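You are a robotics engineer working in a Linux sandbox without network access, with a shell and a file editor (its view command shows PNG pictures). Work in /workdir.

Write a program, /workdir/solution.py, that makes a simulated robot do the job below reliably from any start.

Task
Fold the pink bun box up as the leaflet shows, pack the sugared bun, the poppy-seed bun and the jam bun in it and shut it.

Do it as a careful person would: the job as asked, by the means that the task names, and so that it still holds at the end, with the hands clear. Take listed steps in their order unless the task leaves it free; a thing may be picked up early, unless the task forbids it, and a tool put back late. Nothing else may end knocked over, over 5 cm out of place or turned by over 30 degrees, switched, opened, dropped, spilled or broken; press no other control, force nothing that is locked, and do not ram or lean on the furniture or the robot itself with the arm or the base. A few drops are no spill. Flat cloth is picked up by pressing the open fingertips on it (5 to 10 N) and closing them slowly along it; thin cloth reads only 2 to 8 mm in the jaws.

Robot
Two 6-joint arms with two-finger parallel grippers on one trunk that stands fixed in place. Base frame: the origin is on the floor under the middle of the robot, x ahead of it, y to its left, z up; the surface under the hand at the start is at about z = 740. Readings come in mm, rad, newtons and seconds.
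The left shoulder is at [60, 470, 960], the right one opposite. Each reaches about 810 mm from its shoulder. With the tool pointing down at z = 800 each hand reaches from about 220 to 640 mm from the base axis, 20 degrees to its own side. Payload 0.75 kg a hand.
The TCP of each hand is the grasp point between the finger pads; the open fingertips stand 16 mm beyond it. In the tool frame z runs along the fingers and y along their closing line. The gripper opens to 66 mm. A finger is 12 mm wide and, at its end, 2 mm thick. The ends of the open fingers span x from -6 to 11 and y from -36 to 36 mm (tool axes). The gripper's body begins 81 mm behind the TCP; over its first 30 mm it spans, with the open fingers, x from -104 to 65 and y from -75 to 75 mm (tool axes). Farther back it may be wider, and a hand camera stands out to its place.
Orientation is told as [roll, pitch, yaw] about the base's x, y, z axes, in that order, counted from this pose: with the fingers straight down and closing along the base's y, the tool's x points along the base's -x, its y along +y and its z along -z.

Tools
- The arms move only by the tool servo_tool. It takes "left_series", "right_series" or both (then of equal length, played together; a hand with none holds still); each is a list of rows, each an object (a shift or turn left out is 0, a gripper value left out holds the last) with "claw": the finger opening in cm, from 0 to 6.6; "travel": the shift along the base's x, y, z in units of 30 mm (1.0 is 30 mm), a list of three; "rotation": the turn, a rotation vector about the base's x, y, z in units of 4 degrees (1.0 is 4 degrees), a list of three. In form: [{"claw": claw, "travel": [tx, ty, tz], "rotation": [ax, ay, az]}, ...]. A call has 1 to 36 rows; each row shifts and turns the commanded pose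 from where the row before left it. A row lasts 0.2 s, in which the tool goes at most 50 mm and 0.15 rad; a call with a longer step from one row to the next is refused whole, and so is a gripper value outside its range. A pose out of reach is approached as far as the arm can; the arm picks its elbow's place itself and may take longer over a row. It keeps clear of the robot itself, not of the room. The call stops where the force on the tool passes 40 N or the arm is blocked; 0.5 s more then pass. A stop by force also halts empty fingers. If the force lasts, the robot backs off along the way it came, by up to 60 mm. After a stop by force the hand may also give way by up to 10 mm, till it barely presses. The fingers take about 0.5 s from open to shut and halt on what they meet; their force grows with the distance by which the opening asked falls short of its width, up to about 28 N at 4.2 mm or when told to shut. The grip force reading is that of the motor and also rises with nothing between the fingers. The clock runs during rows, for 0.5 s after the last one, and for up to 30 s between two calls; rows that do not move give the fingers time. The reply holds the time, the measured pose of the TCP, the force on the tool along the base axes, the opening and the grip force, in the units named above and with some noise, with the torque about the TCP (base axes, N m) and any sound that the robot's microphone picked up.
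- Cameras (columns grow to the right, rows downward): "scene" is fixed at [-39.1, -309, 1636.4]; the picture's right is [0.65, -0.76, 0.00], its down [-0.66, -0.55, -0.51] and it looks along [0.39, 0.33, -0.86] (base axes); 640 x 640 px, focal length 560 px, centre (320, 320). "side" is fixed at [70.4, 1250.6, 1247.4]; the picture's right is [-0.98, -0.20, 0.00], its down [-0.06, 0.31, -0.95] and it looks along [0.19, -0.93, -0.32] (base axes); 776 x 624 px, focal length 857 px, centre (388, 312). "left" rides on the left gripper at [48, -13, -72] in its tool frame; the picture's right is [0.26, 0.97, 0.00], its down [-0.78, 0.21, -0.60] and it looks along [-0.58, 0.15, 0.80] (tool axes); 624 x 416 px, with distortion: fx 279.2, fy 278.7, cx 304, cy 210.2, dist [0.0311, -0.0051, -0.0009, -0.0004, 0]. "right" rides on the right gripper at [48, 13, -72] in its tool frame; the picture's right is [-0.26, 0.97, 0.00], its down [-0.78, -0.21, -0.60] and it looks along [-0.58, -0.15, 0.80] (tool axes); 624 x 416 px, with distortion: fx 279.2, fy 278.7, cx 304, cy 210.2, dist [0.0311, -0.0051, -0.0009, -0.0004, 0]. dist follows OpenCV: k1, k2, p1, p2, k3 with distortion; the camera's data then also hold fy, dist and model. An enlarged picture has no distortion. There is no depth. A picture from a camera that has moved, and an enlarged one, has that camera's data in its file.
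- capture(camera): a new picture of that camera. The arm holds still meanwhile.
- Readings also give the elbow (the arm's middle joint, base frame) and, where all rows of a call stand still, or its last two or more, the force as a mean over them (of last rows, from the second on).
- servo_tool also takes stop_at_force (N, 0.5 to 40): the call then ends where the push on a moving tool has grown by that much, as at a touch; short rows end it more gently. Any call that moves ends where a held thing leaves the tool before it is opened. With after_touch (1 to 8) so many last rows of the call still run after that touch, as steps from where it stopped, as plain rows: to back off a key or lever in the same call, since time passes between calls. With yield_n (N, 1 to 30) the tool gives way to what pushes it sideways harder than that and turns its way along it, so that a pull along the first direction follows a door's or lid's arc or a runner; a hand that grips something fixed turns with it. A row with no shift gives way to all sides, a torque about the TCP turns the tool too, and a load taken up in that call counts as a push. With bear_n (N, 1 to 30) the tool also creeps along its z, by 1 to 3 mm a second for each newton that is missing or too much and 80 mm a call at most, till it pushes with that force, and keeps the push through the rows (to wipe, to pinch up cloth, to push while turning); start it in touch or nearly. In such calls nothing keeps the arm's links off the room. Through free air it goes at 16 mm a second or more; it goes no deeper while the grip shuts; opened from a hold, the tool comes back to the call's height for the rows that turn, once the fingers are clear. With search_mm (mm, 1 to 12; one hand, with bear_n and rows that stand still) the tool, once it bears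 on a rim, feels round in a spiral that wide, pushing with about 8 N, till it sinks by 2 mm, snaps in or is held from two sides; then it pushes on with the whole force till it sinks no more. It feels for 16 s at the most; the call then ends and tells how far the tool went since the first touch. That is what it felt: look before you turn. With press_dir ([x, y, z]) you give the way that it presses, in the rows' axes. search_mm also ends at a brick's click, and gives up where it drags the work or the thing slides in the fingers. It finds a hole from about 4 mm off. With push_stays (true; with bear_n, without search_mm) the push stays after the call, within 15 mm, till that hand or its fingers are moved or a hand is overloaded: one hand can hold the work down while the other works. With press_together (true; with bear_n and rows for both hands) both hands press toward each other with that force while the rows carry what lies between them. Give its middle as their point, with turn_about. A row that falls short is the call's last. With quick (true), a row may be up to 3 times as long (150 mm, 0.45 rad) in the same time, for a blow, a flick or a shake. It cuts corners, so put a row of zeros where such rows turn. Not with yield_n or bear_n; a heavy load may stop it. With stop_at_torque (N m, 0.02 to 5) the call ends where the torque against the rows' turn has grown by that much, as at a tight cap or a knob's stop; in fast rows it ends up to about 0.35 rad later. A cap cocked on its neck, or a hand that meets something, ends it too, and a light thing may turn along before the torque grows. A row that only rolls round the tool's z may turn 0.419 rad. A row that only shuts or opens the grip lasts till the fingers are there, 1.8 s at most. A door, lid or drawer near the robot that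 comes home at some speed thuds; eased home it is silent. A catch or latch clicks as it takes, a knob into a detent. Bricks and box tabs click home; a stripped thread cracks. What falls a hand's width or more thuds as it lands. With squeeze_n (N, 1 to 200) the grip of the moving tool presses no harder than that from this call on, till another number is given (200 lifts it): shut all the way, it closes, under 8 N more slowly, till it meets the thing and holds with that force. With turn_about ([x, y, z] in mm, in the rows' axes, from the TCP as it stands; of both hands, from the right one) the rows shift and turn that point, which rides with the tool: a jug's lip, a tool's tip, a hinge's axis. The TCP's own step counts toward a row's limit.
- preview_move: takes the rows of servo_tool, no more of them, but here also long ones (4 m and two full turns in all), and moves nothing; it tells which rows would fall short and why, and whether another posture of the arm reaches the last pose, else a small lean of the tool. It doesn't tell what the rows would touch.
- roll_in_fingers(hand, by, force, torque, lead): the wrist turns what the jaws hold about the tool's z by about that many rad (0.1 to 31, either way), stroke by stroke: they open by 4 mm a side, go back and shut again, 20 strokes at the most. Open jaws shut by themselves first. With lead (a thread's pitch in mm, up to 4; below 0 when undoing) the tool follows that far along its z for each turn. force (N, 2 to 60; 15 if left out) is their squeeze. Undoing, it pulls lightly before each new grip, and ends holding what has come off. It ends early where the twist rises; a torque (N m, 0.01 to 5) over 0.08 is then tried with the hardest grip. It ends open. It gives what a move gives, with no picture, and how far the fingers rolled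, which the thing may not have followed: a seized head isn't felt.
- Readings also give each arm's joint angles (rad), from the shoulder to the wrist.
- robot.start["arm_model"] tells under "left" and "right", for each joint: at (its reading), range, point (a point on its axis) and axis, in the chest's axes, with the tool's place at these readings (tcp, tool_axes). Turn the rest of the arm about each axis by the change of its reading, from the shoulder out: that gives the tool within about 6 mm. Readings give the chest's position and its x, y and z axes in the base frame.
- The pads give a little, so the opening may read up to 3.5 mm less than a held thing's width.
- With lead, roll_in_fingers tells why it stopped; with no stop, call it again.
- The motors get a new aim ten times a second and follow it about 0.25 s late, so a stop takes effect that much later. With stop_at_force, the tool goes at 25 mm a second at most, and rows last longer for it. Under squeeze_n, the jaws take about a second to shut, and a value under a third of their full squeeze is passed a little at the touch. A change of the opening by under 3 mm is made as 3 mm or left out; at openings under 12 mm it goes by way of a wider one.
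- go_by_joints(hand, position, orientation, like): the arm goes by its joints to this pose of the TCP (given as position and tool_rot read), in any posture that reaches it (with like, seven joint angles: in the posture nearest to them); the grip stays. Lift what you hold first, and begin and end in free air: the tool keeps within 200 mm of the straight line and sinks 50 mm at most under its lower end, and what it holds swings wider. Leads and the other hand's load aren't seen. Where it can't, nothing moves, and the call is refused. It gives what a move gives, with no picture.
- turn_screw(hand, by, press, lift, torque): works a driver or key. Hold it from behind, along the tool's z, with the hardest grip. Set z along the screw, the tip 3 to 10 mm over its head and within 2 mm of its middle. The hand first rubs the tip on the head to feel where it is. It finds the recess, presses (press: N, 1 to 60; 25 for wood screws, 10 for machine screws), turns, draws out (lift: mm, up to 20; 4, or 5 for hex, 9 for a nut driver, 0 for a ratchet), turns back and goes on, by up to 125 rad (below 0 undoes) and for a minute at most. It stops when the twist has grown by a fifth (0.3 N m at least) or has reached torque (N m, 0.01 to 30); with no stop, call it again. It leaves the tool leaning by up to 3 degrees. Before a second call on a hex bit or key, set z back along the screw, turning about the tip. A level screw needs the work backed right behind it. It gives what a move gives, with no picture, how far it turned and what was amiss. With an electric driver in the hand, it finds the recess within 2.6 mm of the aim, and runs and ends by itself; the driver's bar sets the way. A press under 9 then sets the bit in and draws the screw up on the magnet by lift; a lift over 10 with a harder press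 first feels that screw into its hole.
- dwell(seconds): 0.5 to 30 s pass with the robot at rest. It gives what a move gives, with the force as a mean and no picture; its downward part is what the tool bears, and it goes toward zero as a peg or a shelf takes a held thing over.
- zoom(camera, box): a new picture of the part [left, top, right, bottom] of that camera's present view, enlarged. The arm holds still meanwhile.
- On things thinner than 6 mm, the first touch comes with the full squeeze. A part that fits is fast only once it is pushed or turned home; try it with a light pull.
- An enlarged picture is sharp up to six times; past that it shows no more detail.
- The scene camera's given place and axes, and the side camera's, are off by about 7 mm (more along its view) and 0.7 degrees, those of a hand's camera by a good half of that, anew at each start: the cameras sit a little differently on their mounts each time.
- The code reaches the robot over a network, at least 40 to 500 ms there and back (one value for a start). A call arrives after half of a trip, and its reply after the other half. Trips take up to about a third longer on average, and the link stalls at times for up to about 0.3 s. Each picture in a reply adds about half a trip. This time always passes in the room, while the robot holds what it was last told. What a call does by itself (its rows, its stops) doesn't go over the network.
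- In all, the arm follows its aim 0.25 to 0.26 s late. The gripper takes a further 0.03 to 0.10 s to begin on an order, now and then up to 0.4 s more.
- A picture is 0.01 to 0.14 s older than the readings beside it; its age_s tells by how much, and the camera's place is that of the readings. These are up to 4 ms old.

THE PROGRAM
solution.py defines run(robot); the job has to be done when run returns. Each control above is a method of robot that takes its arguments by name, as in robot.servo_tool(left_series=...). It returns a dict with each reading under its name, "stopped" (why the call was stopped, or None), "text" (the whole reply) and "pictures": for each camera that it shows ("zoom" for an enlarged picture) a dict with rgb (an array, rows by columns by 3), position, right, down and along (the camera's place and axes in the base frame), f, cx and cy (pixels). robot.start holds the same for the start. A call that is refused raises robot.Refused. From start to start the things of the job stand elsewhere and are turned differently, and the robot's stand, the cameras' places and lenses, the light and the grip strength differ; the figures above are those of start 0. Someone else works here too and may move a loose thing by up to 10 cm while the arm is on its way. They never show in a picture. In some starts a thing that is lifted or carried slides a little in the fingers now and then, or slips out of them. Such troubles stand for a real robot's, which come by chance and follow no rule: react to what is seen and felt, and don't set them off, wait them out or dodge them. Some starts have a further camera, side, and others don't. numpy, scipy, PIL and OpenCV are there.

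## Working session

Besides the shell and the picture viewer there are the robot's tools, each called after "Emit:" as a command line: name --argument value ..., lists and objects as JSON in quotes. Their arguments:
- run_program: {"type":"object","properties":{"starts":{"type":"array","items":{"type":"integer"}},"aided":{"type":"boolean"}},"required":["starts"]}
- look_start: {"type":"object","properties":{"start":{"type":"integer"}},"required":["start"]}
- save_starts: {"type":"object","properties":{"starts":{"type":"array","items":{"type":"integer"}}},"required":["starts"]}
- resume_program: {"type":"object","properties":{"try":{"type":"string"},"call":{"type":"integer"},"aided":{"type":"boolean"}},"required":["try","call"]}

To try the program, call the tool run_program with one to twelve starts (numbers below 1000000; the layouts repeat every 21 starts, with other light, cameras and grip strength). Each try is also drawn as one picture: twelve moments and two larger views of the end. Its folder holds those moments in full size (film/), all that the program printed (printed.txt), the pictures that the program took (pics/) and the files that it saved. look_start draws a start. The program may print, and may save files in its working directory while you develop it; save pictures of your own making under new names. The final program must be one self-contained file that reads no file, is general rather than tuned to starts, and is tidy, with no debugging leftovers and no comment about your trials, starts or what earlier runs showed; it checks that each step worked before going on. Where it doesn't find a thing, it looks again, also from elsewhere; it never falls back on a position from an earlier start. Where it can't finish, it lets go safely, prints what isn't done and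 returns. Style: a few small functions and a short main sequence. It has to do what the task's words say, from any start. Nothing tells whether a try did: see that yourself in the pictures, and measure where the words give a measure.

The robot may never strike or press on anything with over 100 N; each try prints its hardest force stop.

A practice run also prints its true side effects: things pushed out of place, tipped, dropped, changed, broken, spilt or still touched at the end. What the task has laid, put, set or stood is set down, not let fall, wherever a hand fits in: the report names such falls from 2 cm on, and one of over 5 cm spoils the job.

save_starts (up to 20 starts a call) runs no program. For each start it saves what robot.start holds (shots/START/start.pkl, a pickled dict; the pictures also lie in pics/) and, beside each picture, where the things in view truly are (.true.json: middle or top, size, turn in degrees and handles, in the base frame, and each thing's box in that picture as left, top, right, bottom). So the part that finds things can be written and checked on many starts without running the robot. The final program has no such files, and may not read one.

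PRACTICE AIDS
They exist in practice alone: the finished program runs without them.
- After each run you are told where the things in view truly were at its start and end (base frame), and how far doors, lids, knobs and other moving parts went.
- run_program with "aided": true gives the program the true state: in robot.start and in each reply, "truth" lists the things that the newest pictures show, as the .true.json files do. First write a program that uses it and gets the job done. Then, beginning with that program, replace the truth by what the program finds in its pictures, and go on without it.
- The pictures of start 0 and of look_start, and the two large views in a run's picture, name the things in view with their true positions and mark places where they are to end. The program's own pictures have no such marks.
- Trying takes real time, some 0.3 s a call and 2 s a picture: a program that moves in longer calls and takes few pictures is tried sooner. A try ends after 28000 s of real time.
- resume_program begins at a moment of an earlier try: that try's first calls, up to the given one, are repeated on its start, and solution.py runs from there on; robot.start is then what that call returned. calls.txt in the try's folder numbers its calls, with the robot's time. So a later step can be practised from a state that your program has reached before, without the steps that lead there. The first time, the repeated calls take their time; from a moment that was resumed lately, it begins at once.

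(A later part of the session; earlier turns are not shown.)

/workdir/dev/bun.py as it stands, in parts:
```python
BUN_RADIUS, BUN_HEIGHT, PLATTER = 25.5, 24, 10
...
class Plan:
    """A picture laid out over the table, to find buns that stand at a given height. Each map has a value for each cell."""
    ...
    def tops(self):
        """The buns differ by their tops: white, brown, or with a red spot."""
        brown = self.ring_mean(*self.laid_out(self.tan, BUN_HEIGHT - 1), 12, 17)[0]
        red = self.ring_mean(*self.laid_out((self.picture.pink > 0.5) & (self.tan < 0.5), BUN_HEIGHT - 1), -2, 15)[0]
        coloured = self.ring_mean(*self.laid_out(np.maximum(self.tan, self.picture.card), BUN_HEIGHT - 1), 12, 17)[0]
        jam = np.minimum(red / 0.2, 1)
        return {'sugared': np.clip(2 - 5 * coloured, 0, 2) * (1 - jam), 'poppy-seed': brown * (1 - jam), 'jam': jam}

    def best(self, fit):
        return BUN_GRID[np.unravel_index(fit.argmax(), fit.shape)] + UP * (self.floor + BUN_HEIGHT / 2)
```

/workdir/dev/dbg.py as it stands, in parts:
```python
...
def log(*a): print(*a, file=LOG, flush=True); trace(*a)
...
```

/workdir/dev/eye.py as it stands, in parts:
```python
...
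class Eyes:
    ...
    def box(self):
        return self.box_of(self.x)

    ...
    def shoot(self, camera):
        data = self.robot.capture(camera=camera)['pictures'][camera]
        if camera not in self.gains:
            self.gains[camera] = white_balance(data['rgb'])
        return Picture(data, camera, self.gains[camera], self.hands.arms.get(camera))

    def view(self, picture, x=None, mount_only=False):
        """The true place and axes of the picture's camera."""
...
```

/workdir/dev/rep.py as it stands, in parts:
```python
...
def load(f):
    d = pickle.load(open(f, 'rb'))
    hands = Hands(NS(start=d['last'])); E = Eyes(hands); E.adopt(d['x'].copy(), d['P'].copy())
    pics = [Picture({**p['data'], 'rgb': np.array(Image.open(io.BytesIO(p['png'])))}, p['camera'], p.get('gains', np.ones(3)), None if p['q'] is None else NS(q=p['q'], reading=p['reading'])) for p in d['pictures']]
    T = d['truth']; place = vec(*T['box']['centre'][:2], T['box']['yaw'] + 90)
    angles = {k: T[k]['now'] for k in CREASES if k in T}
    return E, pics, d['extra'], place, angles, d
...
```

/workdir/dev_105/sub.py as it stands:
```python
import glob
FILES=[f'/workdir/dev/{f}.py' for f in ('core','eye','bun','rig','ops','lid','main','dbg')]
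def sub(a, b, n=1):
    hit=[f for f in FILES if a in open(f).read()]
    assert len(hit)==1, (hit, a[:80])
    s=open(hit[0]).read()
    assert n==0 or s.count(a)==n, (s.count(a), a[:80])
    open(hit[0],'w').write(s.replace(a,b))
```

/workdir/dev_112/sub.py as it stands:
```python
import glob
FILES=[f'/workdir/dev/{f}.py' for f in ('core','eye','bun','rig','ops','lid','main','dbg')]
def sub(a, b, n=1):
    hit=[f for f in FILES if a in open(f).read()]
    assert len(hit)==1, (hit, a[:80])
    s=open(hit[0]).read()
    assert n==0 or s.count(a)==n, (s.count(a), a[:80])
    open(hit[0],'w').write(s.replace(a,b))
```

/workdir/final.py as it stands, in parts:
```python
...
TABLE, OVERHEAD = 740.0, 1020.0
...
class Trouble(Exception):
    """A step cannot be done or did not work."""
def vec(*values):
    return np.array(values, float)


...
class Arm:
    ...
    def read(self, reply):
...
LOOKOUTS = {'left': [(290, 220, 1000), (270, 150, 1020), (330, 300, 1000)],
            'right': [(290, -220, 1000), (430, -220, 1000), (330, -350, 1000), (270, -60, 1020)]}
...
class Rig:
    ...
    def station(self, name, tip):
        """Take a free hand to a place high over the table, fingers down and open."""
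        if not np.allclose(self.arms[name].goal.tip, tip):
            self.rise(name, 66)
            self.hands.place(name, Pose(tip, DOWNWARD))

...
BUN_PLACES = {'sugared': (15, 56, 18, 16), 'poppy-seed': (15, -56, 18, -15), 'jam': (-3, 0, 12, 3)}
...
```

```bash
cd /workdir; cat dev/lid.py; cat dev/rig.py
```

```text
# ---------------------------------------------------------------- packing

# Each bun's place in the box, with the hand's pitch and its lean away from the nearer side wall.
BUN_PLACES = {'sugared': (15, 56, 18, 16), 'poppy-seed': (15, -56, 18, -15), 'jam': (-3, 0, 12, 3)}
BUN_DEPTH = 6


def find_buns(rig, wanted):
    """Look over the table from one place after another until the wanted buns have been seen."""
    found = {}
    for tip in LOOKOUTS['right']:
        rig.station('right', vec(*tip))
        for camera in ('right', 'scene'):
            picture = rig.eyes.shoot(camera)
            plan = Plan(picture, rig.eyes.view(picture), TABLE + PLATTER)
            rims = plan.rims()
            for kind, top in plan.tops().items():
                if (rims * top).max() > 0.4:
                    found.setdefault(kind, plan.best(rims * top))
            if all(kind in found for kind in wanted):
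                return found
    raise Trouble('a bun is not to be seen')


def see_bun(rig, kind, centre):
    """Where the bun is, seen from close above, or None if it is not about there."""
    picture = rig.eyes.shoot('right')
    plan = Plan(picture, rig.eyes.view(picture), centre[2] - BUN_HEIGHT / 2)
    fit = plan.circles() * (plan.tops()[kind] > 0.3) * (np.linalg.norm(BUN_GRID[..., :2] - centre[:2], axis=2) < 30)
    return plan.best(fit) if fit.max() > 0.5 else None


def bun_pose(centre, ahead, pitch, lean=0):
    R = aim(between(between(-UP, np.cross(UP, ahead), lean), ahead, pitch), -ahead)
    return Pose(centre + R[:, 2] * BUN_DEPTH, R, 66)


def bun_route(box, kind, grasp):
    """From a grasp, low over the table and round the lid's wing, to the bun's place in the box."""
    u, v, pitch, lean = BUN_PLACES[kind]
    tilt = np.hypot(lean, pitch - np.degrees(np.arccos(-grasp.R[2, 2])))
    down = bun_pose(box.at(u, v, CARD + BUN_HEIGHT / 2 + 1 + 18 * sind(tilt)), vec(1, 0, 0), pitch, lean)
    lifted = grasp.moved(UP * 12).drawn_back(28)
    aside = lifted.moved((0, min(0, box.origin[1] - 250 - lifted.tip[1]), 0))
    over = [Pose(tip, down.R) for tip in (box.origin + (25, -250, 50), box.origin + (-8, -175, 88), box.at(u - 16, v, 88))]
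    route = [grasp.moved(UP * 12), lifted, aside, *over, down.drawn_back(50), down.drawn_back(14), down]
    return [pose.moved(claw=0) for pose in route]


def draw_packing_place_in(rig, kind):
    """Shift the place of the box toward the right arm as far as that needs it to reach a bun's place well."""
    for _ in range(10):
        route = bun_route(Box(rig.packing_place, rig.box.angles), kind, Pose(READY['right'], DOWNWARD))
        if rig.arms['right'].posture(route[4:], 10) is not None:
            return
        rig.packing_place = rig.packing_place - (1.5, 3, 0)


def route_into_box(rig, kind, grasp):
    """The part of a bun's route that leads over the wall and down into the box as it stands."""
    route = bun_route(rig.box, kind, grasp)[4:]
    if rig.arms['right'].posture(route, 1) is None:
        raise Trouble('the right hand cannot reach into the box')
    return route


def choose_grasp(rig, kind, buns):
    """Where the box has to stand, and the hand's heading and pitch, for the most room round a bun."""
    rim = np.array([between(vec(24, 0, 0), vec(0, 24, 0), angle) + UP * 6 for angle in range(0, 360, 20)])
    others = [centre + rim for other, centre in buns.items() if other != kind]
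    box, options = Box(rig.packing_place, rig.box.angles), []
    for shift in (0, 130):
        walls = box.surface() + vec(0, shift, 0)
        for yaw, pitch in product(range(-70, 36, 15), (5, 12, 18, 25, 32, 38)):
            grasp = bun_pose(buns[kind], about(UP, yaw)[:, 0], pitch)
            path = [grasp, *bun_route(box, kind, grasp)]
            near = [grasp, grasp.drawn_back(80), *(path[2].toward(path[3], part) for part in (0, 0.3, 0.6))]
            room = min(min(pose.clearance(walls) - 6, pose.clearance(np.vstack([walls, *others])), 10) for pose in near)
            merit = room - abs(pitch - BUN_PLACES[kind][2]) / 5 - abs(yaw - 10) / 40 - shift / 40
            options.append((merit, path, box.place + (0, shift, 0), (about(UP, yaw)[:, 0], pitch)))
    options.sort(key=lambda option: -option[0])
    return options[rig.first_in_reach('right', (option[1] for option in options))][2:]


def set_down(rig, pose):
    """Lower the bun until it stands, open the fingers a little and draw them out."""
    arm = rig.arms['right']
    rig.move({'right': pose}, step=3)
    rig.hands.grip('right', min(arm.width + 10, 66))
    rig.move({'right': [arm.goal.drawn_back(25), arm.goal.drawn_back(70).moved(UP * 15)]}, step=10)


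def deliver(rig, kind, grasp):
    """Carry the gripped bun into the box; if the box is not as it should be, take it back."""
    way = bun_route(Box(rig.packing_place, rig.box.angles), kind, grasp)[:4]
    rig.move({'right': way}, step=15, turn=5)
    try:
        arrange(rig, carry, rig.packing_place, (10, 10, 5))
        way += route_into_box(rig, kind, grasp)[:2]
        rig.move({'right': way[4:]}, step=15, turn=5)
        rig.locate('right')
        route = route_into_box(rig, kind, grasp)
    except Trouble:
        rig.move({'right': way[::-1]}, step=15, turn=5)
        set_down(rig, grasp.moved(claw=0))
        raise
    rig.hands.settle({'right': route[1:-1]}, step=10)
    set_down(rig, route[-1])


def pack_bun(rig, kind):
    buns, arm = find_buns(rig, [kind]), rig.arms['right']
    if (np.abs((buns[kind] - rig.box.origin) @ rig.box.R)[:2] < (40, 90)).all():
        return
    if rig.platter.gap(buns[kind]) > 15:
        buns[kind] -= UP * PLATTER
    draw_packing_place_in(rig, kind)
    place, hand = choose_grasp(rig, kind, buns)
    arrange(rig, carry, place, (8, 8, 4))
    grasp = bun_pose(buns[kind], *hand)
    rig.travel('right', grasp.drawn_back(50).moved(UP * 10), 20, bun_route(Box(rig.packing_place, rig.box.angles), kind, grasp))
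    centre = see_bun(rig, kind, buns[kind])
    if centre is None:
        raise Trouble(f'the {kind} bun was moved')
    grasp = bun_pose(centre, *hand)
    rig.hands.settle({'right': [grasp.drawn_back(35), grasp]}, step=10)
    rig.hands.grip('right', 0, 3.5)
    rig.hands.wait(1)
    if arm.width < 38:
        raise Trouble(f'the {kind} bun is not in the fingers')
    deliver(rig, kind, grasp)
    rig.move({'right': arm.goal.moved(claw=66)})
    packed = see_bun(rig, kind, rig.box.at(*BUN_PLACES[kind][:2], CARD + BUN_HEIGHT / 2))
    rig.move({'right': Pose(rig.box.at(-18, -190, 110), arm.goal.R)}, step=35)
    if packed is None:
        raise Trouble(f'the {kind} bun is not in the box')


# ---------------------------------------------------------------- shutting

LID_BACK, LID_TILT = -6, 52
# The lid's and the tuck's angles while the tuck is led in behind the front wall.
TUCK_IN = [(LID_TILT, angle) for angle in (*range(0, 114, 14), 118)] + [(56, 118), (60, 118), (64, 116), (68, 112)]


def wing_path(box, side):
    out, lid = box.v * SIDES[side], box.turns[NAMES.index('lid')]
    hinge = box.on('lid', 115.4 + 70, 98 * SIDES[side])
    return roll_path(hinge, out, lid[:, 2], between(-lid[:, 0], -out, 80), lid[:, 0], 42)


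def lid_clamp(box, side, angle, along=70, across=70, off=2):
    """The jaws have the lid between them, coming from one side."""
    box = box.folded({'lid': angle})
    return Pose(box.on('lid', 115.4 + along, across * SIDES[side], off), wing_path(box, side)[0].R, 0)


def roll_wing(rig, side):
    rig.look(side)
    path = wing_path(rig.box, side)
    rig.hands.settle({side: path[0]})
    rig.move({side: path[1:]}, step=10)


def take_right_wing(rig, lid, push):
    """Lay the right wing against the lid and keep both in the jaws."""
    path = wing_path(rig.box, 'right')
    rig.travel('right', path[0].drawn_back(45), 20, path + [lid_clamp(rig.box, 'right', angle) for angle in (0, 30, 60)])
    roll_wing(rig, 'right')
    rig.clamp('right', LID_AND_WING)
    rig.move({'right': lid_clamp(rig.box, 'right', lid).moved(push=-UP * push)})
    rig.eyes.expect('right wing', 172, 2)


def fold_wings(rig):
    """Each hand steadies the lid while the other folds a wing. The right hand keeps its hold."""
    def steady(angle):
        return lid_clamp(rig.box, 'left', angle, 92, 84, 0)

    rig.approach('left', steady(rig.box.angles['lid']).drawn_back(85).moved(claw=50), 20, wing_path(rig.box, 'left'))
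    rig.hands.settle({'left': steady(rig.box.angles['lid']).moved(claw=40)})
    rig.clamp('left', ONE_LAYER)
    rig.move({'left': [steady(LID_BACK), steady(LID_BACK).moved(push=-UP * 6)]}, step=5)
    rig.eyes.expect('lid', LID_BACK, 3)
    take_right_wing(rig, LID_BACK, 6)
    rig.let_go('left', 40, 85)
    rig.hands.settle({'left': wing_path(rig.box, 'left')[0].drawn_back(45)}, step=12)
    roll_wing(rig, 'left')
    rig.hands.wait(4)
    goal, box = rig.arms['left'].goal, rig.box
    rig.move({'left': [goal.moved(-box.u * 15, 50), *(goal.moved(box.v * far - box.u * 24, 66) for far in (20, 90))]}, step=10)
    rig.check('left', 'left wing')


def tuck_pose(box, lid, tuck, gap=0):
    """The shut fingers touch the tuck's outer face."""
    box, R = box.folded({'lid': lid, 'tuck': tuck}), aim(between(-UP, box.u, 11), -box.u)
    normal = -box.turns[NAMES.index('tuck')][:, 2]
    return Pose(box.on('tuck', 220 + 38, -10, -CARD / 2 - gap - 4.9 * abs(normal @ R[:, 0])), R, 0, -normal * tuck / 50)


def lead_tuck_in(rig):
    """The right hand brings the lid down while the left bends the tuck in behind the front wall and takes the lid over."""
    box = rig.box
    rig.station('left', READY['left'])
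    rig.move({'right': [lid_clamp(box, 'right', angle) for angle in np.linspace(box.angles['lid'], LID_TILT, 5)]}, step=8, turn=4)
    rig.eyes.expect('lid', LID_TILT - 1, 3)
    rig.eyes.expect('back', 91, 1)
    rig.eyes.loosen(6, 3)
    rig.approach('left', tuck_pose(box, LID_TILT, 0, 25).moved(UP * 20), 20, [tuck_pose(box, *row) for row in TUCK_IN])
    box = rig.box
    for lid, tuck in TUCK_IN:
        pose = tuck_pose(box, lid, tuck)
        rig.move({'left': pose, 'right': lid_clamp(box, 'right', lid).moved(push=-pose.push)}, step=8, turn=4)
        if rig.arms['left'].lag() > 16:
            raise Trouble('the tuck does not bend in')
    rig.move({'left': [pose.moved(-box.u * 15), pose.moved(UP * 60 - box.u * 25), lid_press(box, lid, 50)],
              'right': rig.arms['right'].goal.moved()}, step=12)
    rig.eyes.expect('lid', lid - 1, 3)
    rig.eyes.expect('tuck', 105, 5)
    rig.eyes.loosen(8, 4)
    rig.locate('left')
    rig.move({'left': lid_press(rig.box, rig.box.angles['lid'], 1)}, step=8)
    rig.hands.grip('right', 12)
    rig.move({'right': rig.arms['right'].goal.drawn_back(90)}, step=8)


def lid_press(box, lid, gap=0, push=0):
    box, R = box.folded({'lid': lid}), aim(between(-UP, box.u, 11), -box.u)
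    return Pose(box.on('lid', 115.4 + 88, 0, -CARD / 2 - gap), R, 0, -UP * push)


def press_lid(rig):
    """The left hand presses the lid shut."""
    box = rig.box
    for lid, push in ((72, 0), (78, 1), (84, 2), (89, 3), (90, 5), (90, 8)):
        rig.move({'left': lid_press(box, lid, 0, push)}, step=4)
        if rig.arms['left'].lag() > 16:
            raise Trouble('the lid does not go down')
    rig.hands.wait(10)
    rig.move({'left': [lid_press(box, 90, 5), lid_press(box, 90, 80), lid_press(box, 90, 90).moved(claw=66)]}, step=10)
    rig.hands.wait(5)
    for crease in ('tuck', 'left wing', 'right wing'):
        rig.eyes.expect(crease, 92, 1)
    rig.eyes.loosen(4, 2)
    rig.check('left', 'lid')


# ---------------------------------------------------------------- moving about the box

OTHER = {'left': 'right', 'right': 'left'}
READY = {name: vec(270, 400 * side, 1020) for name, side in SIDES.items()}
ASIDE = {name: vec(10, 700 * side, 1020) for name, side in SIDES.items()}
LOOKOUTS = {'left': [(290, 220, 1000), (270, 150, 1020), (330, 300, 1000)],
            'right': [(290, -220, 1000), (430, -220, 1000), (330, -350, 1000), (270, -60, 1020)]}
# The angle at which each fold comes to rest when it has been made, and the least that will do.
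RESTING = {'front': (88, 68), 'back ear': (90, 68), 'front ear': (92, 70), 'inner': (92, 65), 'outer': (30, 16),
           'wing': (96, 70), 'lid': (90, 84)}
LOCKED = 90, 78
ONE_LAYER, LID_AND_WING, DOUBLE_WALL = 0.9, 4.5, 5.5


def resting(crease):
    return RESTING[crease.removeprefix('left ').removeprefix('right ')]


class Rig:
    """The hands and the eyes, with the moves that all steps share."""

    def __init__(self, robot):
        self.robot, self.hands = robot, Hands(robot)
        self.arms, self.move, self.eyes = self.hands.arms, self.hands.move, Eyes(self.hands)
        self.platter = self.flat_place = self.packing_place = None
        self.locked, self.troubles = set(), []

    @property
    def box(self):
        return self.eyes.box

    def drawn_in(self, name, pose):
        """The pose, brought toward the shoulder as far as the arm needs it."""
        arm = self.arms[name]
        inward = unit((arm.shoulder - pose.tip) * [1, 1, 0])
        return next((pose.moved(inward * far) for far in range(0, 200, 10) if arm.reaches([pose.moved(inward * far)])), pose)

    def above(self, name, pose):
        """The pose raised clear of the box's highest edge."""
        return self.drawn_in(name, pose.moved(UP * max(0, self.box.surface()[:, 2].max() + 30 - pose.tip[2])))

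    def travel(self, name, pose, back=70, then=()):
        """Go to a pose from above and along the fingers, in a posture that suits the poses to follow."""
        way = [self.above(name, pose.drawn_back(back)), pose.drawn_back(back), pose]
        posture = self.arms[name].posture([*way, *then], 0)
        if posture is None:
            raise Trouble(f'the {name} hand cannot reach its work')
        self.rise(name)
        self.hands.place(name, way[0], posture)
        self.hands.settle({name: way}, step=30)

    def approach(self, name, pose, back=70, then=()):
        self.travel(name, pose, back, then)
        self.locate(name)

    def rise(self, name, claw=None):
        """Bring a hand to where it can go anywhere by its joints."""
        goal = self.arms[name].goal
        if np.allclose(goal.tip, ASIDE[name]):
            self.hands.place(name, Pose(READY[name], DOWNWARD))
        else:
            self.move({name: self.above(name, goal).moved(claw=claw)}, step=40)

    def station(self, name, tip):
        """Take a free hand to a place high over the table, fingers down and open."""
        if not np.allclose(self.arms[name].goal.tip, tip):
            self.rise(name, 66)
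            self.hands.place(name, Pose(tip, DOWNWARD))

    def let_go(self, name, claw=34, back=90):
        """Take the push off, open the fingers if they are shut, and draw them out."""
        goal = self.arms[name].goal
        if goal.push.any():
            self.move({name: goal.moved()})
        if goal.claw < 10:
            self.hands.grip(name, max(claw, self.arms[name].width + 8))
        if goal.tip[2] < self.box.surface()[:, 2].max() + 25:
            goal = self.arms[name].goal
            self.move({name: [goal.drawn_back(3), self.drawn_in(name, goal.drawn_back(back))]})

    def park(self, *names):
        """Take the hands off the box and out of the scene camera's view."""
        for name in sorted(names, key=lambda name: self.arms[name].goal.claw < 20):
            if not np.allclose(self.arms[name].goal.tip, ASIDE[name]):
                self.let_go(name)
                self.station(name, READY[name])
                self.station(name, ASIDE[name])

    def first_in_reach(self, name, paths):
        """The index of the first of the paths that the arm can follow, well clear of the robot's stand if it can."""
        for room, (index, path) in product((18, 0), enumerate(paths)):
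            if not any(pose.meets_stand(room) for pose in path) and self.arms[name].reaches([path[0].drawn_back(70), *path]):
                return index
        raise Trouble(f'the {name} hand cannot reach its work')

    def look(self, name):
        return self.eyes.track(self.eyes.shoot(name))

    def locate(self, name):
        """Look at the box from a hand and from afar, and search for it if it is not where it was."""
        before, pictures = self.box.place, []
        for camera, spans in ((name, WIDE_SPANS), ('scene', WIDE_SPANS[2:])):
            pictures.append(self.eyes.shoot(camera))
            if self.eyes.track(pictures[-1], spans):
                return
        estimate = self.eyes.state()
        self.eyes.search(pictures, 112, 40)
        if not any([self.eyes.track(picture) for picture in pictures[::-1]]):
            self.eyes.adopt(*estimate)
            raise Trouble('the box is not to be seen')
        if (np.abs(self.box.place - before) > (15, 15, 8)).any():
            raise Trouble('the box was moved')

    def clamp(self, name, thickness):
        """Shut the fingers, and feel that they have card of the right thickness between them."""
        self.hands.grip(name, 0)
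        if not thickness * 0.35 < self.arms[name].width < thickness + 2:
            raise Trouble(f'the {name} fingers miss the card')

    def stays(self, crease):
        return self.box.angles[crease] >= resting(crease)[1]

    def check(self, name, crease, rest=None):
        """See that a crease has stayed folded. What a glance finds amiss is left for a review to settle."""
        expected, least = rest or resting(crease)
        self.eyes.expect(crease, expected, 7)
        self.eyes.loosen(2, 1)
        before = self.eyes.state()
        pictures = [self.eyes.shoot(camera) for camera in (name, 'scene')]
        self.eyes.search(pictures, 8, 4, [crease])
        if not any([self.eyes.track(picture) for picture in pictures]) or self.box.angles[crease] < least:
            self.eyes.adopt(*before)
            raise Trouble(f'the {crease} does not stay folded')

    def view_from_above(self, name):
        side = SIDES[name]
        self.station(name, vec(290, side * np.clip(side * self.box.place[1] + 120, 20, 340), 1000))
        return self.eyes.shoot(name)

    def overview(self):
        """A picture from each hand and one from afar, with nothing in the way."""
        pictures = []
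        for name in SIDES:
            pictures.append(self.view_from_above(name))
            self.park(name)
        return [*pictures, self.eyes.shoot('scene')]

    def review(self, creases):
        """Find the box and some of its folds afresh."""
        pictures, before = self.overview(), self.eyes.state()
        self.eyes.search(pictures, 112, 40, creases)
        if sum([self.eyes.track(picture) for picture in pictures]) < 2:
            self.eyes.adopt(*before)
            raise Trouble('the box is not to be seen')


def survey(rig):
    """Find the blank, and look at it from several sides with each hand to learn where the hands truly are."""
    eyes = rig.eyes = Eyes(rig.hands)
    for name, lookouts in LOOKOUTS.items():
        rig.station(name, vec(*lookouts[len(rig.troubles) % len(lookouts)]))
    pictures = [eyes.shoot(name) for name in SIDES]
    if not all([eyes.find_fingers(picture, 66) for picture in pictures]):
        raise Trouble('the hand cameras do not show the fingers')
    if rig.troubles:
        rig.park(*SIDES)
    if not eyes.find_blank([*pictures, eyes.shoot('scene')]):
        raise Trouble('the blank is not to be seen')
    for name in SIDES:
        rig.park(OTHER[name])
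        look_around(rig, name)
    rig.platter = Platter(list(find_buns(rig, BUN_PLACES).values()))
    ahead = np.clip(rig.box.surface()[:, 0].min() + 60, 353, 360)
    rig.flat_place = roomiest(rig, [(ahead, y, 0) for y in np.linspace(176 + (ahead - 353) * 0.7, 210, 8)], ())
    rig.packing_place = roomiest(rig, [(345, 50, 0), (341, 58, 0), (338, 66, 0)], UPRIGHT)


def look_around(rig, name):
    arm, seen = rig.arms[name], 0
    rig.station(name, vec(*LOOKOUTS[name][0]))
    for x, y, height, swing, lean in ((-90, 0, 170, -25, 10), (-40, 90, 110, -60, 0), (-60, -60, 90, 3, 25),
                                      (-100, 20, 60, -25, 0), (60, 40, 130, -35, -15)):
        spot = vec(max(rig.box.place[0], 340) + x, rig.box.place[1] + y * arm.side, TABLE + height)
        out = unit((spot - arm.shoulder) * [1, 1, 0])
        swung = about(UP, swing * arm.side) @ DOWNWARD
        views = [Pose(spot - out * back, about(np.cross(out, UP), lean + min(back / 4, 20)) @ swung, 66)
                 for back in range(0, 400, 20)]
        view = next((view for view in views if arm.reaches([view]) and arm.reaches([arm.goal, view])), None)
        if view:
            rig.move({name: view}, step=45, turn=8)
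            seen += rig.look(name)
    if seen < 3:
        raise Trouble(f'the {name} hand does not see the blank')


UPRIGHT = ('front', 'back', 'right outer', 'right top', 'right inner', 'right front ear', 'right back ear')


def roomiest(rig, places, upright):
    """The first place at which the box keeps well clear of the platter, or else the one with the most room."""
    angles = {crease: 90 * (crease in upright) for crease in CREASES}
    return vec(*max(places, key=lambda place: min(33, rig.platter.gap(Box(place, angles).surface()))))


def pressing(box, name, u, v, swing=0):
    """The pose in which a hand presses on the flat card, leaning to its own side."""
    inward = between(-SIDES[name] * box.v, box.u, swing)
    return Pose(box.at(u, v * SIDES[name], CARD + 2.7), aim(between(-UP, inward, 33), inward), 14)


def hold(rig, name, u):
    """Press the base on the table."""
    spots = (76, 0), (86, 0), (92, 8), (94, 18)
    spot = spots[rig.first_in_reach(name, [[pressing(rig.box, name, u, *spot)] for spot in spots])]
    pose = pressing(rig.box, name, u, *spot)
    rig.approach(name, pose.moved(UP * 6).drawn_back(70), 0, [pose])
    pose = pressing(rig.box, name, u, *spot)
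    rig.hands.settle({name: pose.moved(UP * 6)}, step=30)
    rig.move({name: pose.moved(push=-UP * 26)}, step=3)


DRAG_SPOTS = [(30, 84, 0), (30, 84, -25), (30, 84, 25), (30, 135, 0), (20, 135, 25), (0, 200, 0), (0, 200, 25), (-30, 205, 35),
              (30, 0, 0), (30, 0, -25)]


def pull_clear(rig):
    """Where the platter lies on the blank, the right hand holds it while the left pulls the blank from under it."""
    platter, box = rig.platter, rig.box
    depth = -platter.gap(box.surface())
    if depth < 10:
        return
    away = platter.across * np.sign(platter.across @ (box.origin - platter.middle))
    spot = platter.middle - away * 30 - platter.along * 42 - UP * BUN_HEIGHT / 2
    stop = Pose(spot, aim(between(-UP, away, 15), platter.along), 14)
    rig.travel('right', stop.moved(UP * 8))
    rig.move({'right': stop.moved(push=-UP * 10)}, step=3)
    paths = [[pose, pose.moved(away * (depth + 30))] for pose in (pressing(box, 'left', *spot) for spot in DRAG_SPOTS)]
    first, last = paths[rig.first_in_reach('left', paths)]
    rig.travel('left', first.moved(UP * 6), then=[last])
    rig.move({'left': [first.moved(push=-UP * 15), last.moved(push=away * 8 - UP * 15)]}, step=4)
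    rig.eyes.forget(PLACE, vec(10, 10, 6), box.place + last.tip - first.tip)
    rig.park(*SIDES)
    rig.review([])
    if platter.gap(rig.box.surface()) < 0:
        raise Trouble('the blank does not come out from under the platter')


def drag(rig, place, push=7):
    """Slide the blank to a place with a hand on either end."""
    start, spots = rig.box, {}
    for name in SIDES:
        paths = [[pressing(box, name, *spot) for box in (start, Box(place, start.angles))] for spot in DRAG_SPOTS]
        choice = rig.first_in_reach(name, paths)
        spots[name] = DRAG_SPOTS[choice]
        rig.approach(name, paths[choice][0].drawn_back(70), 0, paths[choice])

    def poses(where, height, force):
        return {name: pressing(Box(where, start.angles), name, *spot).moved(UP * height, push=-UP * force)
                for name, spot in spots.items()}

    def line():
        left, right = (arm.pose().tip for arm in rig.arms.values())
        return (left + right) / 2, np.degrees(np.arctan2(*(left - right)[1::-1]))

    start = rig.box
    rig.hands.settle(poses(start.place, 6, 0))
    rig.move(poses(start.place, 0, push), step=3)
    (middle, heading), reached, target = line(), start.place, place
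    for _ in range(3):
        way = [poses(reached + (target - reached) * k / 6, 0, push) for k in range(7)]
        pulls = {name: unit(way[-1][name].tip - way[0][name].tip) * push * 0.5 for name in spots}
        rig.move({name: [step[name].moved(push=pulls[name] - UP * push) for step in way[1:]] for name in spots}, step=8, turn=2)
        now, turn = line()[0], line()[1] - heading
        reached = np.r_[(now + about(UP, turn) @ (start.origin - middle))[:2], start.place[2] + turn]
        rig.eyes.forget(PLACE, vec(8, 8, 4), reached)
        target = target + (place - reached) * 0.8
        if (np.abs(place - reached) < (5, 5, 2)).all() or not all(
                rig.arms[name].reaches([pose]) for name, pose in poses(target, 0, 0).items()):
            break
    rig.move(poses(reached, 8, 0))
    rig.move({name: pose.drawn_back(90) for name, pose in poses(reached, 8, 0).items()})
    for name in SIDES:
        rig.locate(name)
    rig.park(*SIDES)


def wall_grip(box, wall, claw):
    """The pose in which a hand has the standing front wall or a locked side wall between its fingers."""
    if wall == 'front':
        return Pose(box.at(-53, 58, 37), aim(between(between(box.u, -UP, 91), -box.v, 33), -box.v), claw)
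    return Pose(box.at(-12, 102.8 * SIDES[wall], 42), aim(between(-UP, box.u, 15), -box.u), claw)


def take_wall(rig, name, wall, push=0):
    rig.approach(name, wall_grip(rig.box, wall, 50).drawn_back(50), 30)
    pose = wall_grip(rig.box, wall, 42)
    rig.hands.settle({name: pose})
    rig.clamp(name, ONE_LAYER if wall == 'front' else DOUBLE_WALL)
    rig.move({name: pose.moved(claw=0, push=-UP * push)})
    if wall == 'front':
        rig.eyes.expect('front', 90, 1.5)


def carry(rig, place):
    """Slide the box to a place by a wall, with the left hand if that reaches."""
    wall = min(rig.locked, default='front')
    ends = [wall_grip(box, wall, 0).drawn_back(far) for far in (80, 0) for box in (rig.box, Box(place, rig.box.angles))]
    name = 'left' if wall != 'right' or rig.arms['left'].reaches(ends) else 'right'
    take_wall(rig, name, wall)
    start = rig.box
    path = [wall_grip(Box(start.place + (place - start.place) * k / 4, start.angles), wall, 0) for k in range(1, 5)]
    rig.hands.settle({name: path}, step=10, turn=3)
    rig.eyes.forget(PLACE, vec(4, 4, 3), place)
    rig.let_go(name, 40, 70)
    rig.locate(name)
    rig.park(name)


def arrange(rig, slide, place, within):
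    """Bring the box to a working place, unless it is near enough. After trouble it has to be nearer."""
    for share in (0.5 ** len(rig.troubles), 1, 1, 1, 1):
        if (np.abs(rig.box.place - place) < vec(*within) * share).all():
            return
        slide(rig, place)
    raise Trouble('the box does not slide into place')
```

```bash
cd /workdir; cat dev/dbg.py; cat dev/buntest.py dev/bunsum.py; cat sm.sh tr.sh
```

```text
# ---------------------------------------------------------------- dev only
import pickle, time, sys, base64, traceback
from PIL import Image
np.set_printoptions(precision=0, suppress=True, linewidth=220)
LOG = open('log.txt', 'w'); TRACE = open('trace.txt', 'w')
def trace(*a): print(*a, file=TRACE, flush=True)
def log(*a): print(*a, file=LOG, flush=True); trace(*a)
QUIET = ('.png', 'stops so far', 'stopped in row', 'taken', 'joints allow', 'of its own')
SHORT = {'front wall': 'front', 'back wall': 'back', 'tuck flap': 'tuck'}
def ab(k): return ''.join(w[0] for w in k.split()) if ' ' in k else k
class Spy:
    def __init__(s, robot):
        s._r = robot; s.start = robot.start; s.Refused = robot.Refused; s.truth = {}; s.n = 0; s.calls = 0; s.t = 0; s.fresh = []; s.note(robot.start)
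    def note(s, r):
        s.t = r.get('time', s.t)
        if 'truth' in r: s.fresh = []
        for t in r.get('truth', []):
            if t['name'] in ('bun platter', 'sugared bun', 'poppy-seed bun', 'jam bun') and t['name'] in s.truth and np.linalg.norm(vec(*t['centre']) - s.truth[t['name']]['centre']) > 3 and (t['name'] == 'bun platter' or s.calls < 550): log('  MOVED', s.calls, t['name'], vec(*s.truth[t['name']]['centre']), vec(*t['centre']))
            k = t['name'].replace('pink bun box', '').strip() or 'box'
            k = SHORT.get(k, k).replace('outer wall', 'outer').replace('wall top', 'top').replace('inner wall', 'inner').replace('lid wing', 'wing')
            s.truth[k] = t; s.fresh.append(k)
        for l in r.get('text', '').split('\n'):
            if l.strip() and not l.startswith(('left_', 'right_', 'time', 'chest', 'truth', '[', '{')) and not any(w in l for w in QUIET) or any(w in l.lower() for w in ('click', 'sound', 'hear')): log('  TEXT', s.t, l[:200])
        if r.get('stopped'): (trace if 'as much as was asked' in r['stopped'] else log)('  STOP', s.calls, str(r['stopped'])[11:90], *(vec(*r[n + '_wrist_force']) for n in SIDES))
        if 'left_position' in r: s.last = r
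        return r
    def __getattr__(s, k):
        def f(**kw):
            s.calls += 1
            return s.note(getattr(s._r, k)(**kw))
        return f
    def folds(s):
        b = s.truth.get('box')
        if not b: return ''
        return f"{vec(*b['centre'])} {b['yaw'] + 90:.0f} t{b['tilt']:.0f} " + ' '.join(f"{ab(k)}{'' if k in s.fresh else '?'}={s.truth[k]['now']:.0f}" for k in CREASES if k in s.truth and abs(s.truth[k]['now']) > 1.5)
    def save(s, name, rgb):
        s.n += 1; Image.fromarray(rgb).save(f'v{s.n:02d}_{name}.png')
    def snap(s, name, p, half=200, cam='scene'):
        c = s.capture(camera=cam)['pictures'][cam]
        d = np.array(p) - c['position']; z = d @ c['along']; k = half * c['f'] / z; Hh, W = c['rgb'].shape[:2]
        u, v = c['cx'] + c['f'] * (d @ c['right']) / z, c['cy'] + c['f'] * (d @ c['down']) / z
        b = [int(max(0, u - k)), int(max(0, v - k * .75)), int(min(W, u + k)), int(min(Hh, v + k * .75))]
        s.save(name, s.zoom(camera=cam, box=b)['pictures']['zoom']['rgb'])
def overlay(E, pic):
    im = pic.rgb.copy(); box = E.box; view = E.view(pic)
    for i, (_, _, _, o) in enumerate(PANELS.values()):
        P = box.points(np.full(len(o), i), np.c_[o, np.zeros(len(o))])
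        if ((P - view[0]) @ view[1][:, 2]).min() > 20: cv2.polylines(im, [np.round(pic.project(P, view) * 8).astype(np.int32)], True, (0, 255, 255), 1, cv2.LINE_AA, 3)
    return im
def where():
    f = sys._getframe(2); out = []
    while f and f.f_code.co_name != 'attempt':
        if f.f_code.co_name not in ('g', '<listcomp>'): out.append(f.f_code.co_name)
        f = f.f_back
    return '<'.join(out[:3])
RIG = [None]
def errs(rig):
    T = rig.robot.truth; b = rig.box
    if 'box' not in T: return str(b.place) + ' ' + ' '.join(f'{ab(k)}={a:.0f}' for k, a in b.angles.items() if abs(a) > 3)
    return f"err{b.place - vec(*T['box']['centre'][:2], T['box']['yaw'] + 90)} " + ' '.join(f"{ab(k)}{a - T[k]['now']:+.0f}" for k, a in b.angles.items() if k in rig.robot.fresh and abs(a - T[k]['now']) > 3.5)
def st(tag, hs):
    rig = RIG[0]; b = rig.box; out = []
    for h in hs:
        a = rig.arms[h]; p = a.pose()
        out.append(f"{h[0]} tip{(p.tip - b.origin) @ b.R} off{(p.tip - a.goal.tip) @ b.R} F{a.force @ b.R} w{a.width}")
    trace(f' {rig.robot.calls} {tag}', *out, '|', rig.robot.folds())
def wrap(cls, name, after):
    f = getattr(cls, name)
    def g(self, *a, **kw):
        r = f(self, *a, **kw); after(self, r, where(), *a); return r
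    setattr(cls, name, g)
wrap(Hands, 'move', lambda s, r, w, paths: st(w, paths))
wrap(Hands, 'grip', lambda s, r, w, name, *a: st('grip<' + w, [name]))
def after_track(s, r, w, pic, *a):
    (trace if r else log)(f'   {s.robot.calls} look<{w}', pic.camera, r, s.good, '/', s.shown, f's{s.stray}', errs(RIG[0]))
    if not r and s.robot.n < 12: s.robot.save(f'{s.robot.calls}{pic.camera}', overlay(s, pic))
wrap(Eyes, 'track', after_track)
_init = Trouble.__init__
def t_init(self, *a):
    _init(self, *a); self.where = where()
Trouble.__init__ = t_init
_withdraw = withdraw
def withdraw(rig):
    e = sys.exc_info()[1]; log('  TROUBLE', rig.robot.calls, getattr(e, 'where', 'REFUSED'), str(e)[:150], '|', rig.robot.folds()); TROUBLES.append(e)
    if len(TROUBLES) < 4: rig.robot.snap('trouble', rig.box.at(0, 0, 70), 260)
    if len(TROUBLES) > MAX_TROUBLES: raise SystemError('too many')
    _withdraw(rig)
_see = see_bun
def see_bun(rig, kind, centre):
    r = _see(rig, kind, centre); T = rig.robot.truth.get(kind + ' bun'); t = vec(*T['centre']) if T else 0
    log('   bun', kind, t, 'coarse', centre - t, 'fine', None if r is None else r - t, 'inbox', (t - rig.box.origin) @ rig.box.R); return r
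import io
DUMPS = [0]
_pinit = Picture.__init__
def p_init(self, data, camera, gains, arm=None):
    _pinit(self, data, camera, gains, arm); self.data = data; self.rgb = data['rgb']; self.gains = gains
Picture.__init__ = p_init
def dump(tag, eyes, pictures, extra):
    ps = []
    for p in pictures:
        b = io.BytesIO(); Image.fromarray(p.rgb).save(b, 'PNG', compress_level=1)
        ps.append(dict(data={k: v for k, v in p.data.items() if k != 'rgb'}, png=b.getvalue(), camera=p.camera, gains=p.gains, q=p.q, reading=p.reading))
    DUMPS[0] += 1; r = eyes.robot
    pickle.dump(dict(x=eyes.x, P=eyes.P, pictures=ps, extra=extra, truth=r.truth, fresh=r.fresh, calls=r.calls, last={k: v for k, v in r.last.items() if k != 'pictures'}), open(f'd{DUMPS[0]:02d}_{tag}.pkl', 'wb'))
_search = Eyes.search
def search(self, pictures, reach, turn, creases=()):
    who = sys._getframe(1).f_code.co_name
    if who in ('review', 'locate') or who == 'check' and REVIEW_ALL: dump(who, self, pictures, creases)
    t = time.process_time(); r = _search(self, pictures, reach, turn, creases)
    (trace if who in ('check', 'find_blank') else log)(f'   SEARCH<{who} {self.robot.calls} {time.process_time() - t:.0f}s', self.box.place, errs(RIG[0])); return r
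Eyes.search = search
REVIEW_ALL = False
MARG = open('margins.txt', 'w')
def slack(arm, q):
    p, R, J, pts = arm.forward(q)
    return np.linalg.norm(LINKS[1]) + 300 - 1 - np.linalg.norm(pts[4] - arm.shoulder), np.degrees(np.minimum(q - JOINT_LOW, JOINT_HIGH - q)[[0, 1, 3, 4, 5]].min())
def stand_room(poses): return min(np.maximum(P[:, 0] - STAND_FRONT, P[:, 2] - STAND_TOP).min() for P in (p.tip + HAND_CORNERS @ p.R.T for p in poses))
_rows = Arm.rows
def rows(self, poses):
    q, out = self.q, []
    try:
        for p in poses: q = self.joints_for(p, q); out.append(slack(self, q))
        print('rows', where(), self.name, *np.min(out, 0).round(), round(stand_room(poses)), RIG[0].robot.calls, file=MARG, flush=True)
    except Trouble: pass
    return _rows(self, poses)
Arm.rows = rows
_fir = Rig.first_in_reach
def fir(self, name, paths):
    paths = list(paths); i = _fir(self, name, paths); arm = self.arms[name]; best = 8
    for path in paths[i:i + 8]:
        while best < 30 and arm.posture([path[0].drawn_back(70), *path], best + 3) is not None: best += 3
    print('first', where(), name, best - 8, i, round(stand_room(paths[i])), self.robot.calls, file=MARG, flush=True); return i
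Rig.first_in_reach = fir
_travel = Rig.travel
def travel(self, name, pose, back=70, then=()):
    way = [pose.drawn_back(back), pose, *then]; best = -3
    while best < 15 and self.arms[name].posture(way, best + 3) is not None: best += 3
    print('travel', where(), name, best, 99, round(stand_room(way)), self.robot.calls, file=MARG, flush=True); return _travel(self, name, pose, back, then)
Rig.travel = travel
TROUBLES = []; MAX_TROUBLES = 4; UNTIL = None; RESUME = None; AFTER = lambda rig: None
def checkpoint(rig, i):
    state = dict(i=i, calls=rig.robot.calls, eyes={k: v for k, v in vars(rig.eyes).items() if k not in ('hands', 'robot')}, truth=rig.robot.truth, last={k: v for k, v in rig.robot.last.items() if k != 'pictures'},
                 rig={k: v for k, v in vars(rig).items() if k not in ('hands', 'robot', 'arms', 'move', 'eyes', 'troubles', 'platter')}, platter=vars(rig.platter),
                 arms={n: {**vars(a), 'goal': vars(a.goal)} for n, a in rig.arms.items()})
    pickle.dump(state, open(f'ck_{i}.pkl', 'wb'))
def run(robot):
    robot = Spy(robot); first = 0
    if RESUME: state = pickle.loads(base64.b64decode(RESUME)); robot.start = state['last']
    rig = RIG[0] = Rig(robot)
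    if RESUME:
        first = state['i'] + 1
        vars(rig.eyes).update(state['eyes']); vars(rig).update(state['rig']); rig.platter = Platter.__new__(Platter); vars(rig.platter).update(state['platter']); rig.locked |= {s for s, k in (('right', 7), ('left', 10)) if first > k}; robot.calls = state['calls']; robot.truth = state['truth']
        for n, a in rig.arms.items(): vars(a).update(state['arms'][n]); a.goal = Pose(**a.goal)
    try:
        for i, (text, step, creases) in enumerate(steps()):
            if i < first: continue
            if not attempt(rig, step, creases): log('FAILED', i, text); break
            log(f'OK {i} c={robot.calls} t={robot.t:.0f}', robot.folds(), '|', errs(rig), *([rig.flat_place, rig.packing_place] if i == 0 else [])); checkpoint(rig, i)
            if REVIEW_ALL: dump('step', rig.eyes, rig.overview(), creases)
            if i == UNTIL: break
        AFTER(rig)
    except Exception:
        log(traceback.format_exc()[-600:] if not isinstance(sys.exc_info()[1], SystemError) else 'GAVE UP')
import glob,json,os,sys,pickle,numpy as np,cv2
from PIL import Image
from multiprocessing import Pool
cv2.setNumThreads(1)
N={}; exec(open('/workdir/final.py').read(),N); O={}; exec(open('/workdir/final_114.py').read(),O)
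TRUE={}
for d in glob.glob('/workdir/shots/*'):
    for f in glob.glob(d+'/pics/*.true.json'):
        T=json.load(open(f)); T=T if isinstance(T,list) else T.get('things',T)
        for t in T:
            if t['name'].endswith(' bun'): TRUE.setdefault(int(d.split('/')[-1])%21,{})[t['name'][:-4]]=np.array(t['centre'])
def data(f):
    D=json.load(open(f[:-4]+'.json')); D['rgb']=np.array(Image.open(f).convert('RGB')); return D
def one(d):
    start=int(d.split('start')[1]); out=[]
    for cam in ('right','scene'):
        fs=sorted(glob.glob(f'{d}/pics/*_{cam}.png'))
        if len(fs)<6: continue
        g=N['white_balance'](data(fs[1])['rgb']); pick=[]
        for f in fs[1:]:
            J=json.load(open(f[:-4]+'.json'))
            if cam=='right' and not (J['position'][2]>1040 and J['position'][1]<-150): continue
            pick.append(f)
        if cam=='scene': pick=pick[:1]+pick[-10:-2:2]
        for f in pick[:6]:
            D=data(f); res=[]
            for M,pic in ((O,O['Picture'](D,cam)),(N,N['Picture'](D,cam,g))):
                plan=M['Plan'](pic,pic.told,750.); rims=plan.rims(); r={}
                for k,top in plan.tops().items():
                    fit=rims*top; b=plan.best(fit); near=np.linalg.norm(M['BUN_GRID'][...,:2]-TRUE[start%21][k][:2],axis=2)<45
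                    r[k]=(float(fit.max()),b,float(fit[near].max()))
                res.append(r)
            out.append((f,start,cam,res))
    return out
if __name__=='__main__':
    D={}
    for d in sorted(glob.glob('/workdir/runs/*_start*')):
        if len(glob.glob(d+'/pics/*_scene.png'))>12 and '112_' not in d and '113_' not in d or d.endswith('257'): D[d.split('start')[1]]=d
    ds=list(D.values())[-int(sys.argv[1]):]; print(len(D),len(ds))
    R=sum(Pool(2).map(one,ds),[]); pickle.dump((R,TRUE),open('/tmp/bun.pkl','wb'))
import pickle,numpy as np,collections
R,TRUE=pickle.load(open('/tmp/bun.pkl','rb'))
C=collections.Counter(); bad=[]
for f,start,cam,res in R:
    for v,r in zip('ON',res):
        for k,(s,b,near) in r.items():
            T=TRUE[start%21]; inbox=np.hypot(b[0]-355,(b[1]-55)/2.2)<55
            cls='miss' if s<=0.4 else 'ok' if np.linalg.norm((b-T[k])[:2])<45 else 'inbox' if inbox else 'WRONG'
            C[cam,k,cls,v]+=1
            if cls=='WRONG': bad.append((v,f[14:],k,round(s,2),b.round(),round(near,2),[o for o in T if np.linalg.norm((b-T[o])[:2])<45]))
for cam in ('right','scene'):
    for k in ('sugared','poppy-seed','jam'): print(cam,k,{c:(C[cam,k,c,'O'],C[cam,k,c,'N']) for c in ('ok','miss','inbox','WRONG')})
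for b in sorted(bad,key=lambda b:b[:2])[:70]: print(*b)
#!/bin/bash
date; for r in runs/$1_*; do echo "== $r $(grep -c '^OK' $r/log.txt) $(grep '^OK' $r/log.txt | tail -1 | sed 's/.*|//') misses $(grep -c 'look<' $r/log.txt)"; grep "TROUBLE\|STOP\|FAILED\|MOVED\|FAULT\|Error\|GAVE" $r/log.txt | grep -v "held thing left" | cut -c1-${W:-150}; done
python3 - $1 <<'P'
import glob, collections, sys
D=collections.defaultdict(list)
for f in glob.glob(f'runs/{sys.argv[1]}_*/margins.txt'):
    for l in open(f):
        k,w,n,a,b,c,call=l.split(); D[k,w,n].append((float(a),float(b),float(c),f.split('/')[1][9:],call))
for key,v in sorted(D.items()):
    m=[min(v,key=lambda r:r[i]) for i in range(3)]
    if m[0][0]<(8 if key[0]=='rows' else 4) or m[2][2]<2:
        print(*key,len(v),'| reach',m[0][0],m[0][3:],'| stand',m[2][2],m[2][3:])
P
#!/bin/bash
# tr.sh runfolder fromcall tocall
sed -E 's/ +/ /g; s/\.([] ])/\1/g; s/\[ /[/g; s/-0([] ])/0\1/g' runs/$1/trace.txt | awk -v a=$2 -v b=$3 '{if($1+0>0)c=$1+0} c>=a&&c<=b' | grep -v "${X:-<travel\|<park\|station}" | sed -E "s/ (${D:-zz})\??=-?[0-9]+//g" | cut -c1-${W:-220}
```

```bash
cd /workdir; cat > /tmp/e.py <<'E'
exec(open('/workdir/dev/sub.py').read())
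sub('''    """Look over the table from one place after another until the wanted buns have been seen."""
    found = {}
    for tip in LOOKOUTS['right']:
        rig.station('right', vec(*tip))
        for camera in ('right', 'scene'):
            picture = rig.eyes.shoot(camera)
            plan = Plan(picture, rig.eyes.view(picture), TABLE + PLATTER)
            rims = plan.rims()
            for kind, top in plan.tops().items():
                if (rims * top).max() > 0.4:
                    found.setdefault(kind, plan.best(rims * top))
            if all(kind in found for kind in wanted):
                return found
    raise Trouble('a bun is not to be seen')
''','''    """The best sighting of each bun. Looks from one place after another till the wanted are clear; after trouble, from all."""
    found, scores = {}, dict.fromkeys(BUN_PLACES, 0.35)
    for tip, (camera, trust) in product(LOOKOUTS['right'], (('right', 1), ('scene', 0.85))):
        rig.station('right', vec(*tip))
        picture = rig.eyes.shoot(camera)
        plan = Plan(picture, rig.eyes.view(picture), TABLE + PLATTER)
        rims = plan.rims() * trust
        for kind, top in plan.tops().items():
            if (rims * top).max() > scores[kind]:
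                found[kind], scores[kind] = plan.best(rims * top), (rims * top).max()
        if not rig.troubles and min(scores[kind] for kind in wanted) > 0.65:
            break
    if not all(kind in found for kind in wanted):
        raise Trouble('a bun is not to be seen')
    return found
''')
sub('''    if (np.abs((buns[kind] - rig.box.origin) @ rig.box.R)[:2] < (40, 90)).all():
        return
''','''    if (np.abs((buns[kind] - rig.box.origin) @ rig.box.R)[:2] < (40, 90)).all():
        if rig.troubles:
            return
        raise Trouble(f'the {kind} bun is not on the platter')
''')
E
python3 /tmp/e.py; cat >> dev/dbg.py <<'E'
_find = find_buns
def find_buns(rig, wanted):
    c = rig.robot.calls; r = _find(rig, wanted); T = rig.robot.truth
    log('   find', c, rig.robot.calls - c, *(f"{k}{v - vec(*T[k + ' bun']['centre']) if k + ' bun' in T else v}" for k, v in r.items())); return r
E
./mk.sh 'MAX_TROUBLES = 6'; ls -la /tmp/bun.pkl; python3 - <<'E'
import pickle,numpy as np
R,TRUE=pickle.load(open('/tmp/bun.pkl','rb'))
import collections
D=collections.defaultdict(list)
for f,start,cam,res in R:
    r=res[1]
    for k,(s,b,near) in r.items():
        T=TRUE[start%21]; inbox=np.hypot(b[0]-355,(b[1]-55)/2.2)<55
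        cls='ok' if np.linalg.norm((b-T[k])[:2])<45 else 'inbox' if inbox else 'WRONG'
        D[cam,k,cls].append(s)
for k,v in sorted(D.items()): print(k,len(v),np.percentile(v,[1,10,25,50,75,90,99,100]).round(2))
E
```

```text
-rw-r--r-- 1 agent agent 727432 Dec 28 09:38 /tmp/bun.pkl
('right', 'jam', 'WRONG') 58 [0.   0.   0.   0.33 0.41 0.46 0.82 0.83]
('right', 'jam', 'inbox') 1 [0. 0. 0. 0. 0. 0. 0. 0.]
('right', 'jam', 'ok') 586 [0.13 0.43 0.65 0.83 0.89 0.93 0.95 0.95]
('right', 'poppy-seed', 'WRONG') 31 [0.   0.   0.   0.06 0.44 0.49 0.94 0.95]
('right', 'poppy-seed', 'inbox') 113 [0.49 0.6  0.63 0.66 0.7  0.74 0.78 0.8 ]
('right', 'poppy-seed', 'ok') 501 [0.06 0.39 0.78 0.89 0.93 0.95 0.96 0.98]
('right', 'sugared', 'WRONG') 225 [0.   0.   0.01 0.06 0.1  0.13 0.34 0.57]
('right', 'sugared', 'inbox') 32 [0.01 0.01 0.05 0.11 0.19 0.31 0.73 0.73]
('right', 'sugared', 'ok') 388 [0.03 0.56 0.79 0.88 0.98 1.05 1.08 1.09]
('scene', 'jam', 'WRONG') 94 [0.   0.   0.   0.06 0.22 0.57 0.91 0.91]
('scene', 'jam', 'inbox') 7 [0.   0.   0.   0.   0.3  0.36 0.4  0.4 ]
('scene', 'jam', 'ok') 549 [0.23 0.6  0.8  0.89 0.93 0.94 0.96 0.97]
('scene', 'poppy-seed', 'WRONG') 97 [0.   0.04 0.08 0.14 0.29 0.51 0.93 0.93]
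('scene', 'poppy-seed', 'inbox') 8 [0.01 0.08 0.2  0.59 0.78 0.87 0.87 0.88]
('scene', 'poppy-seed', 'ok') 545 [0.11 0.59 0.84 0.92 0.94 0.95 0.96 0.97]
('scene', 'sugared', 'WRONG') 100 [0.   0.04 0.09 0.16 0.3  0.76 1.12 1.13]
('scene', 'sugared', 'inbox') 10 [0.62 0.7  0.8  0.88 0.91 0.99 1.08 1.08]
('scene', 'sugared', 'ok') 540 [0.23 0.67 0.83 0.96 1.05 1.13 1.21 1.33]
```

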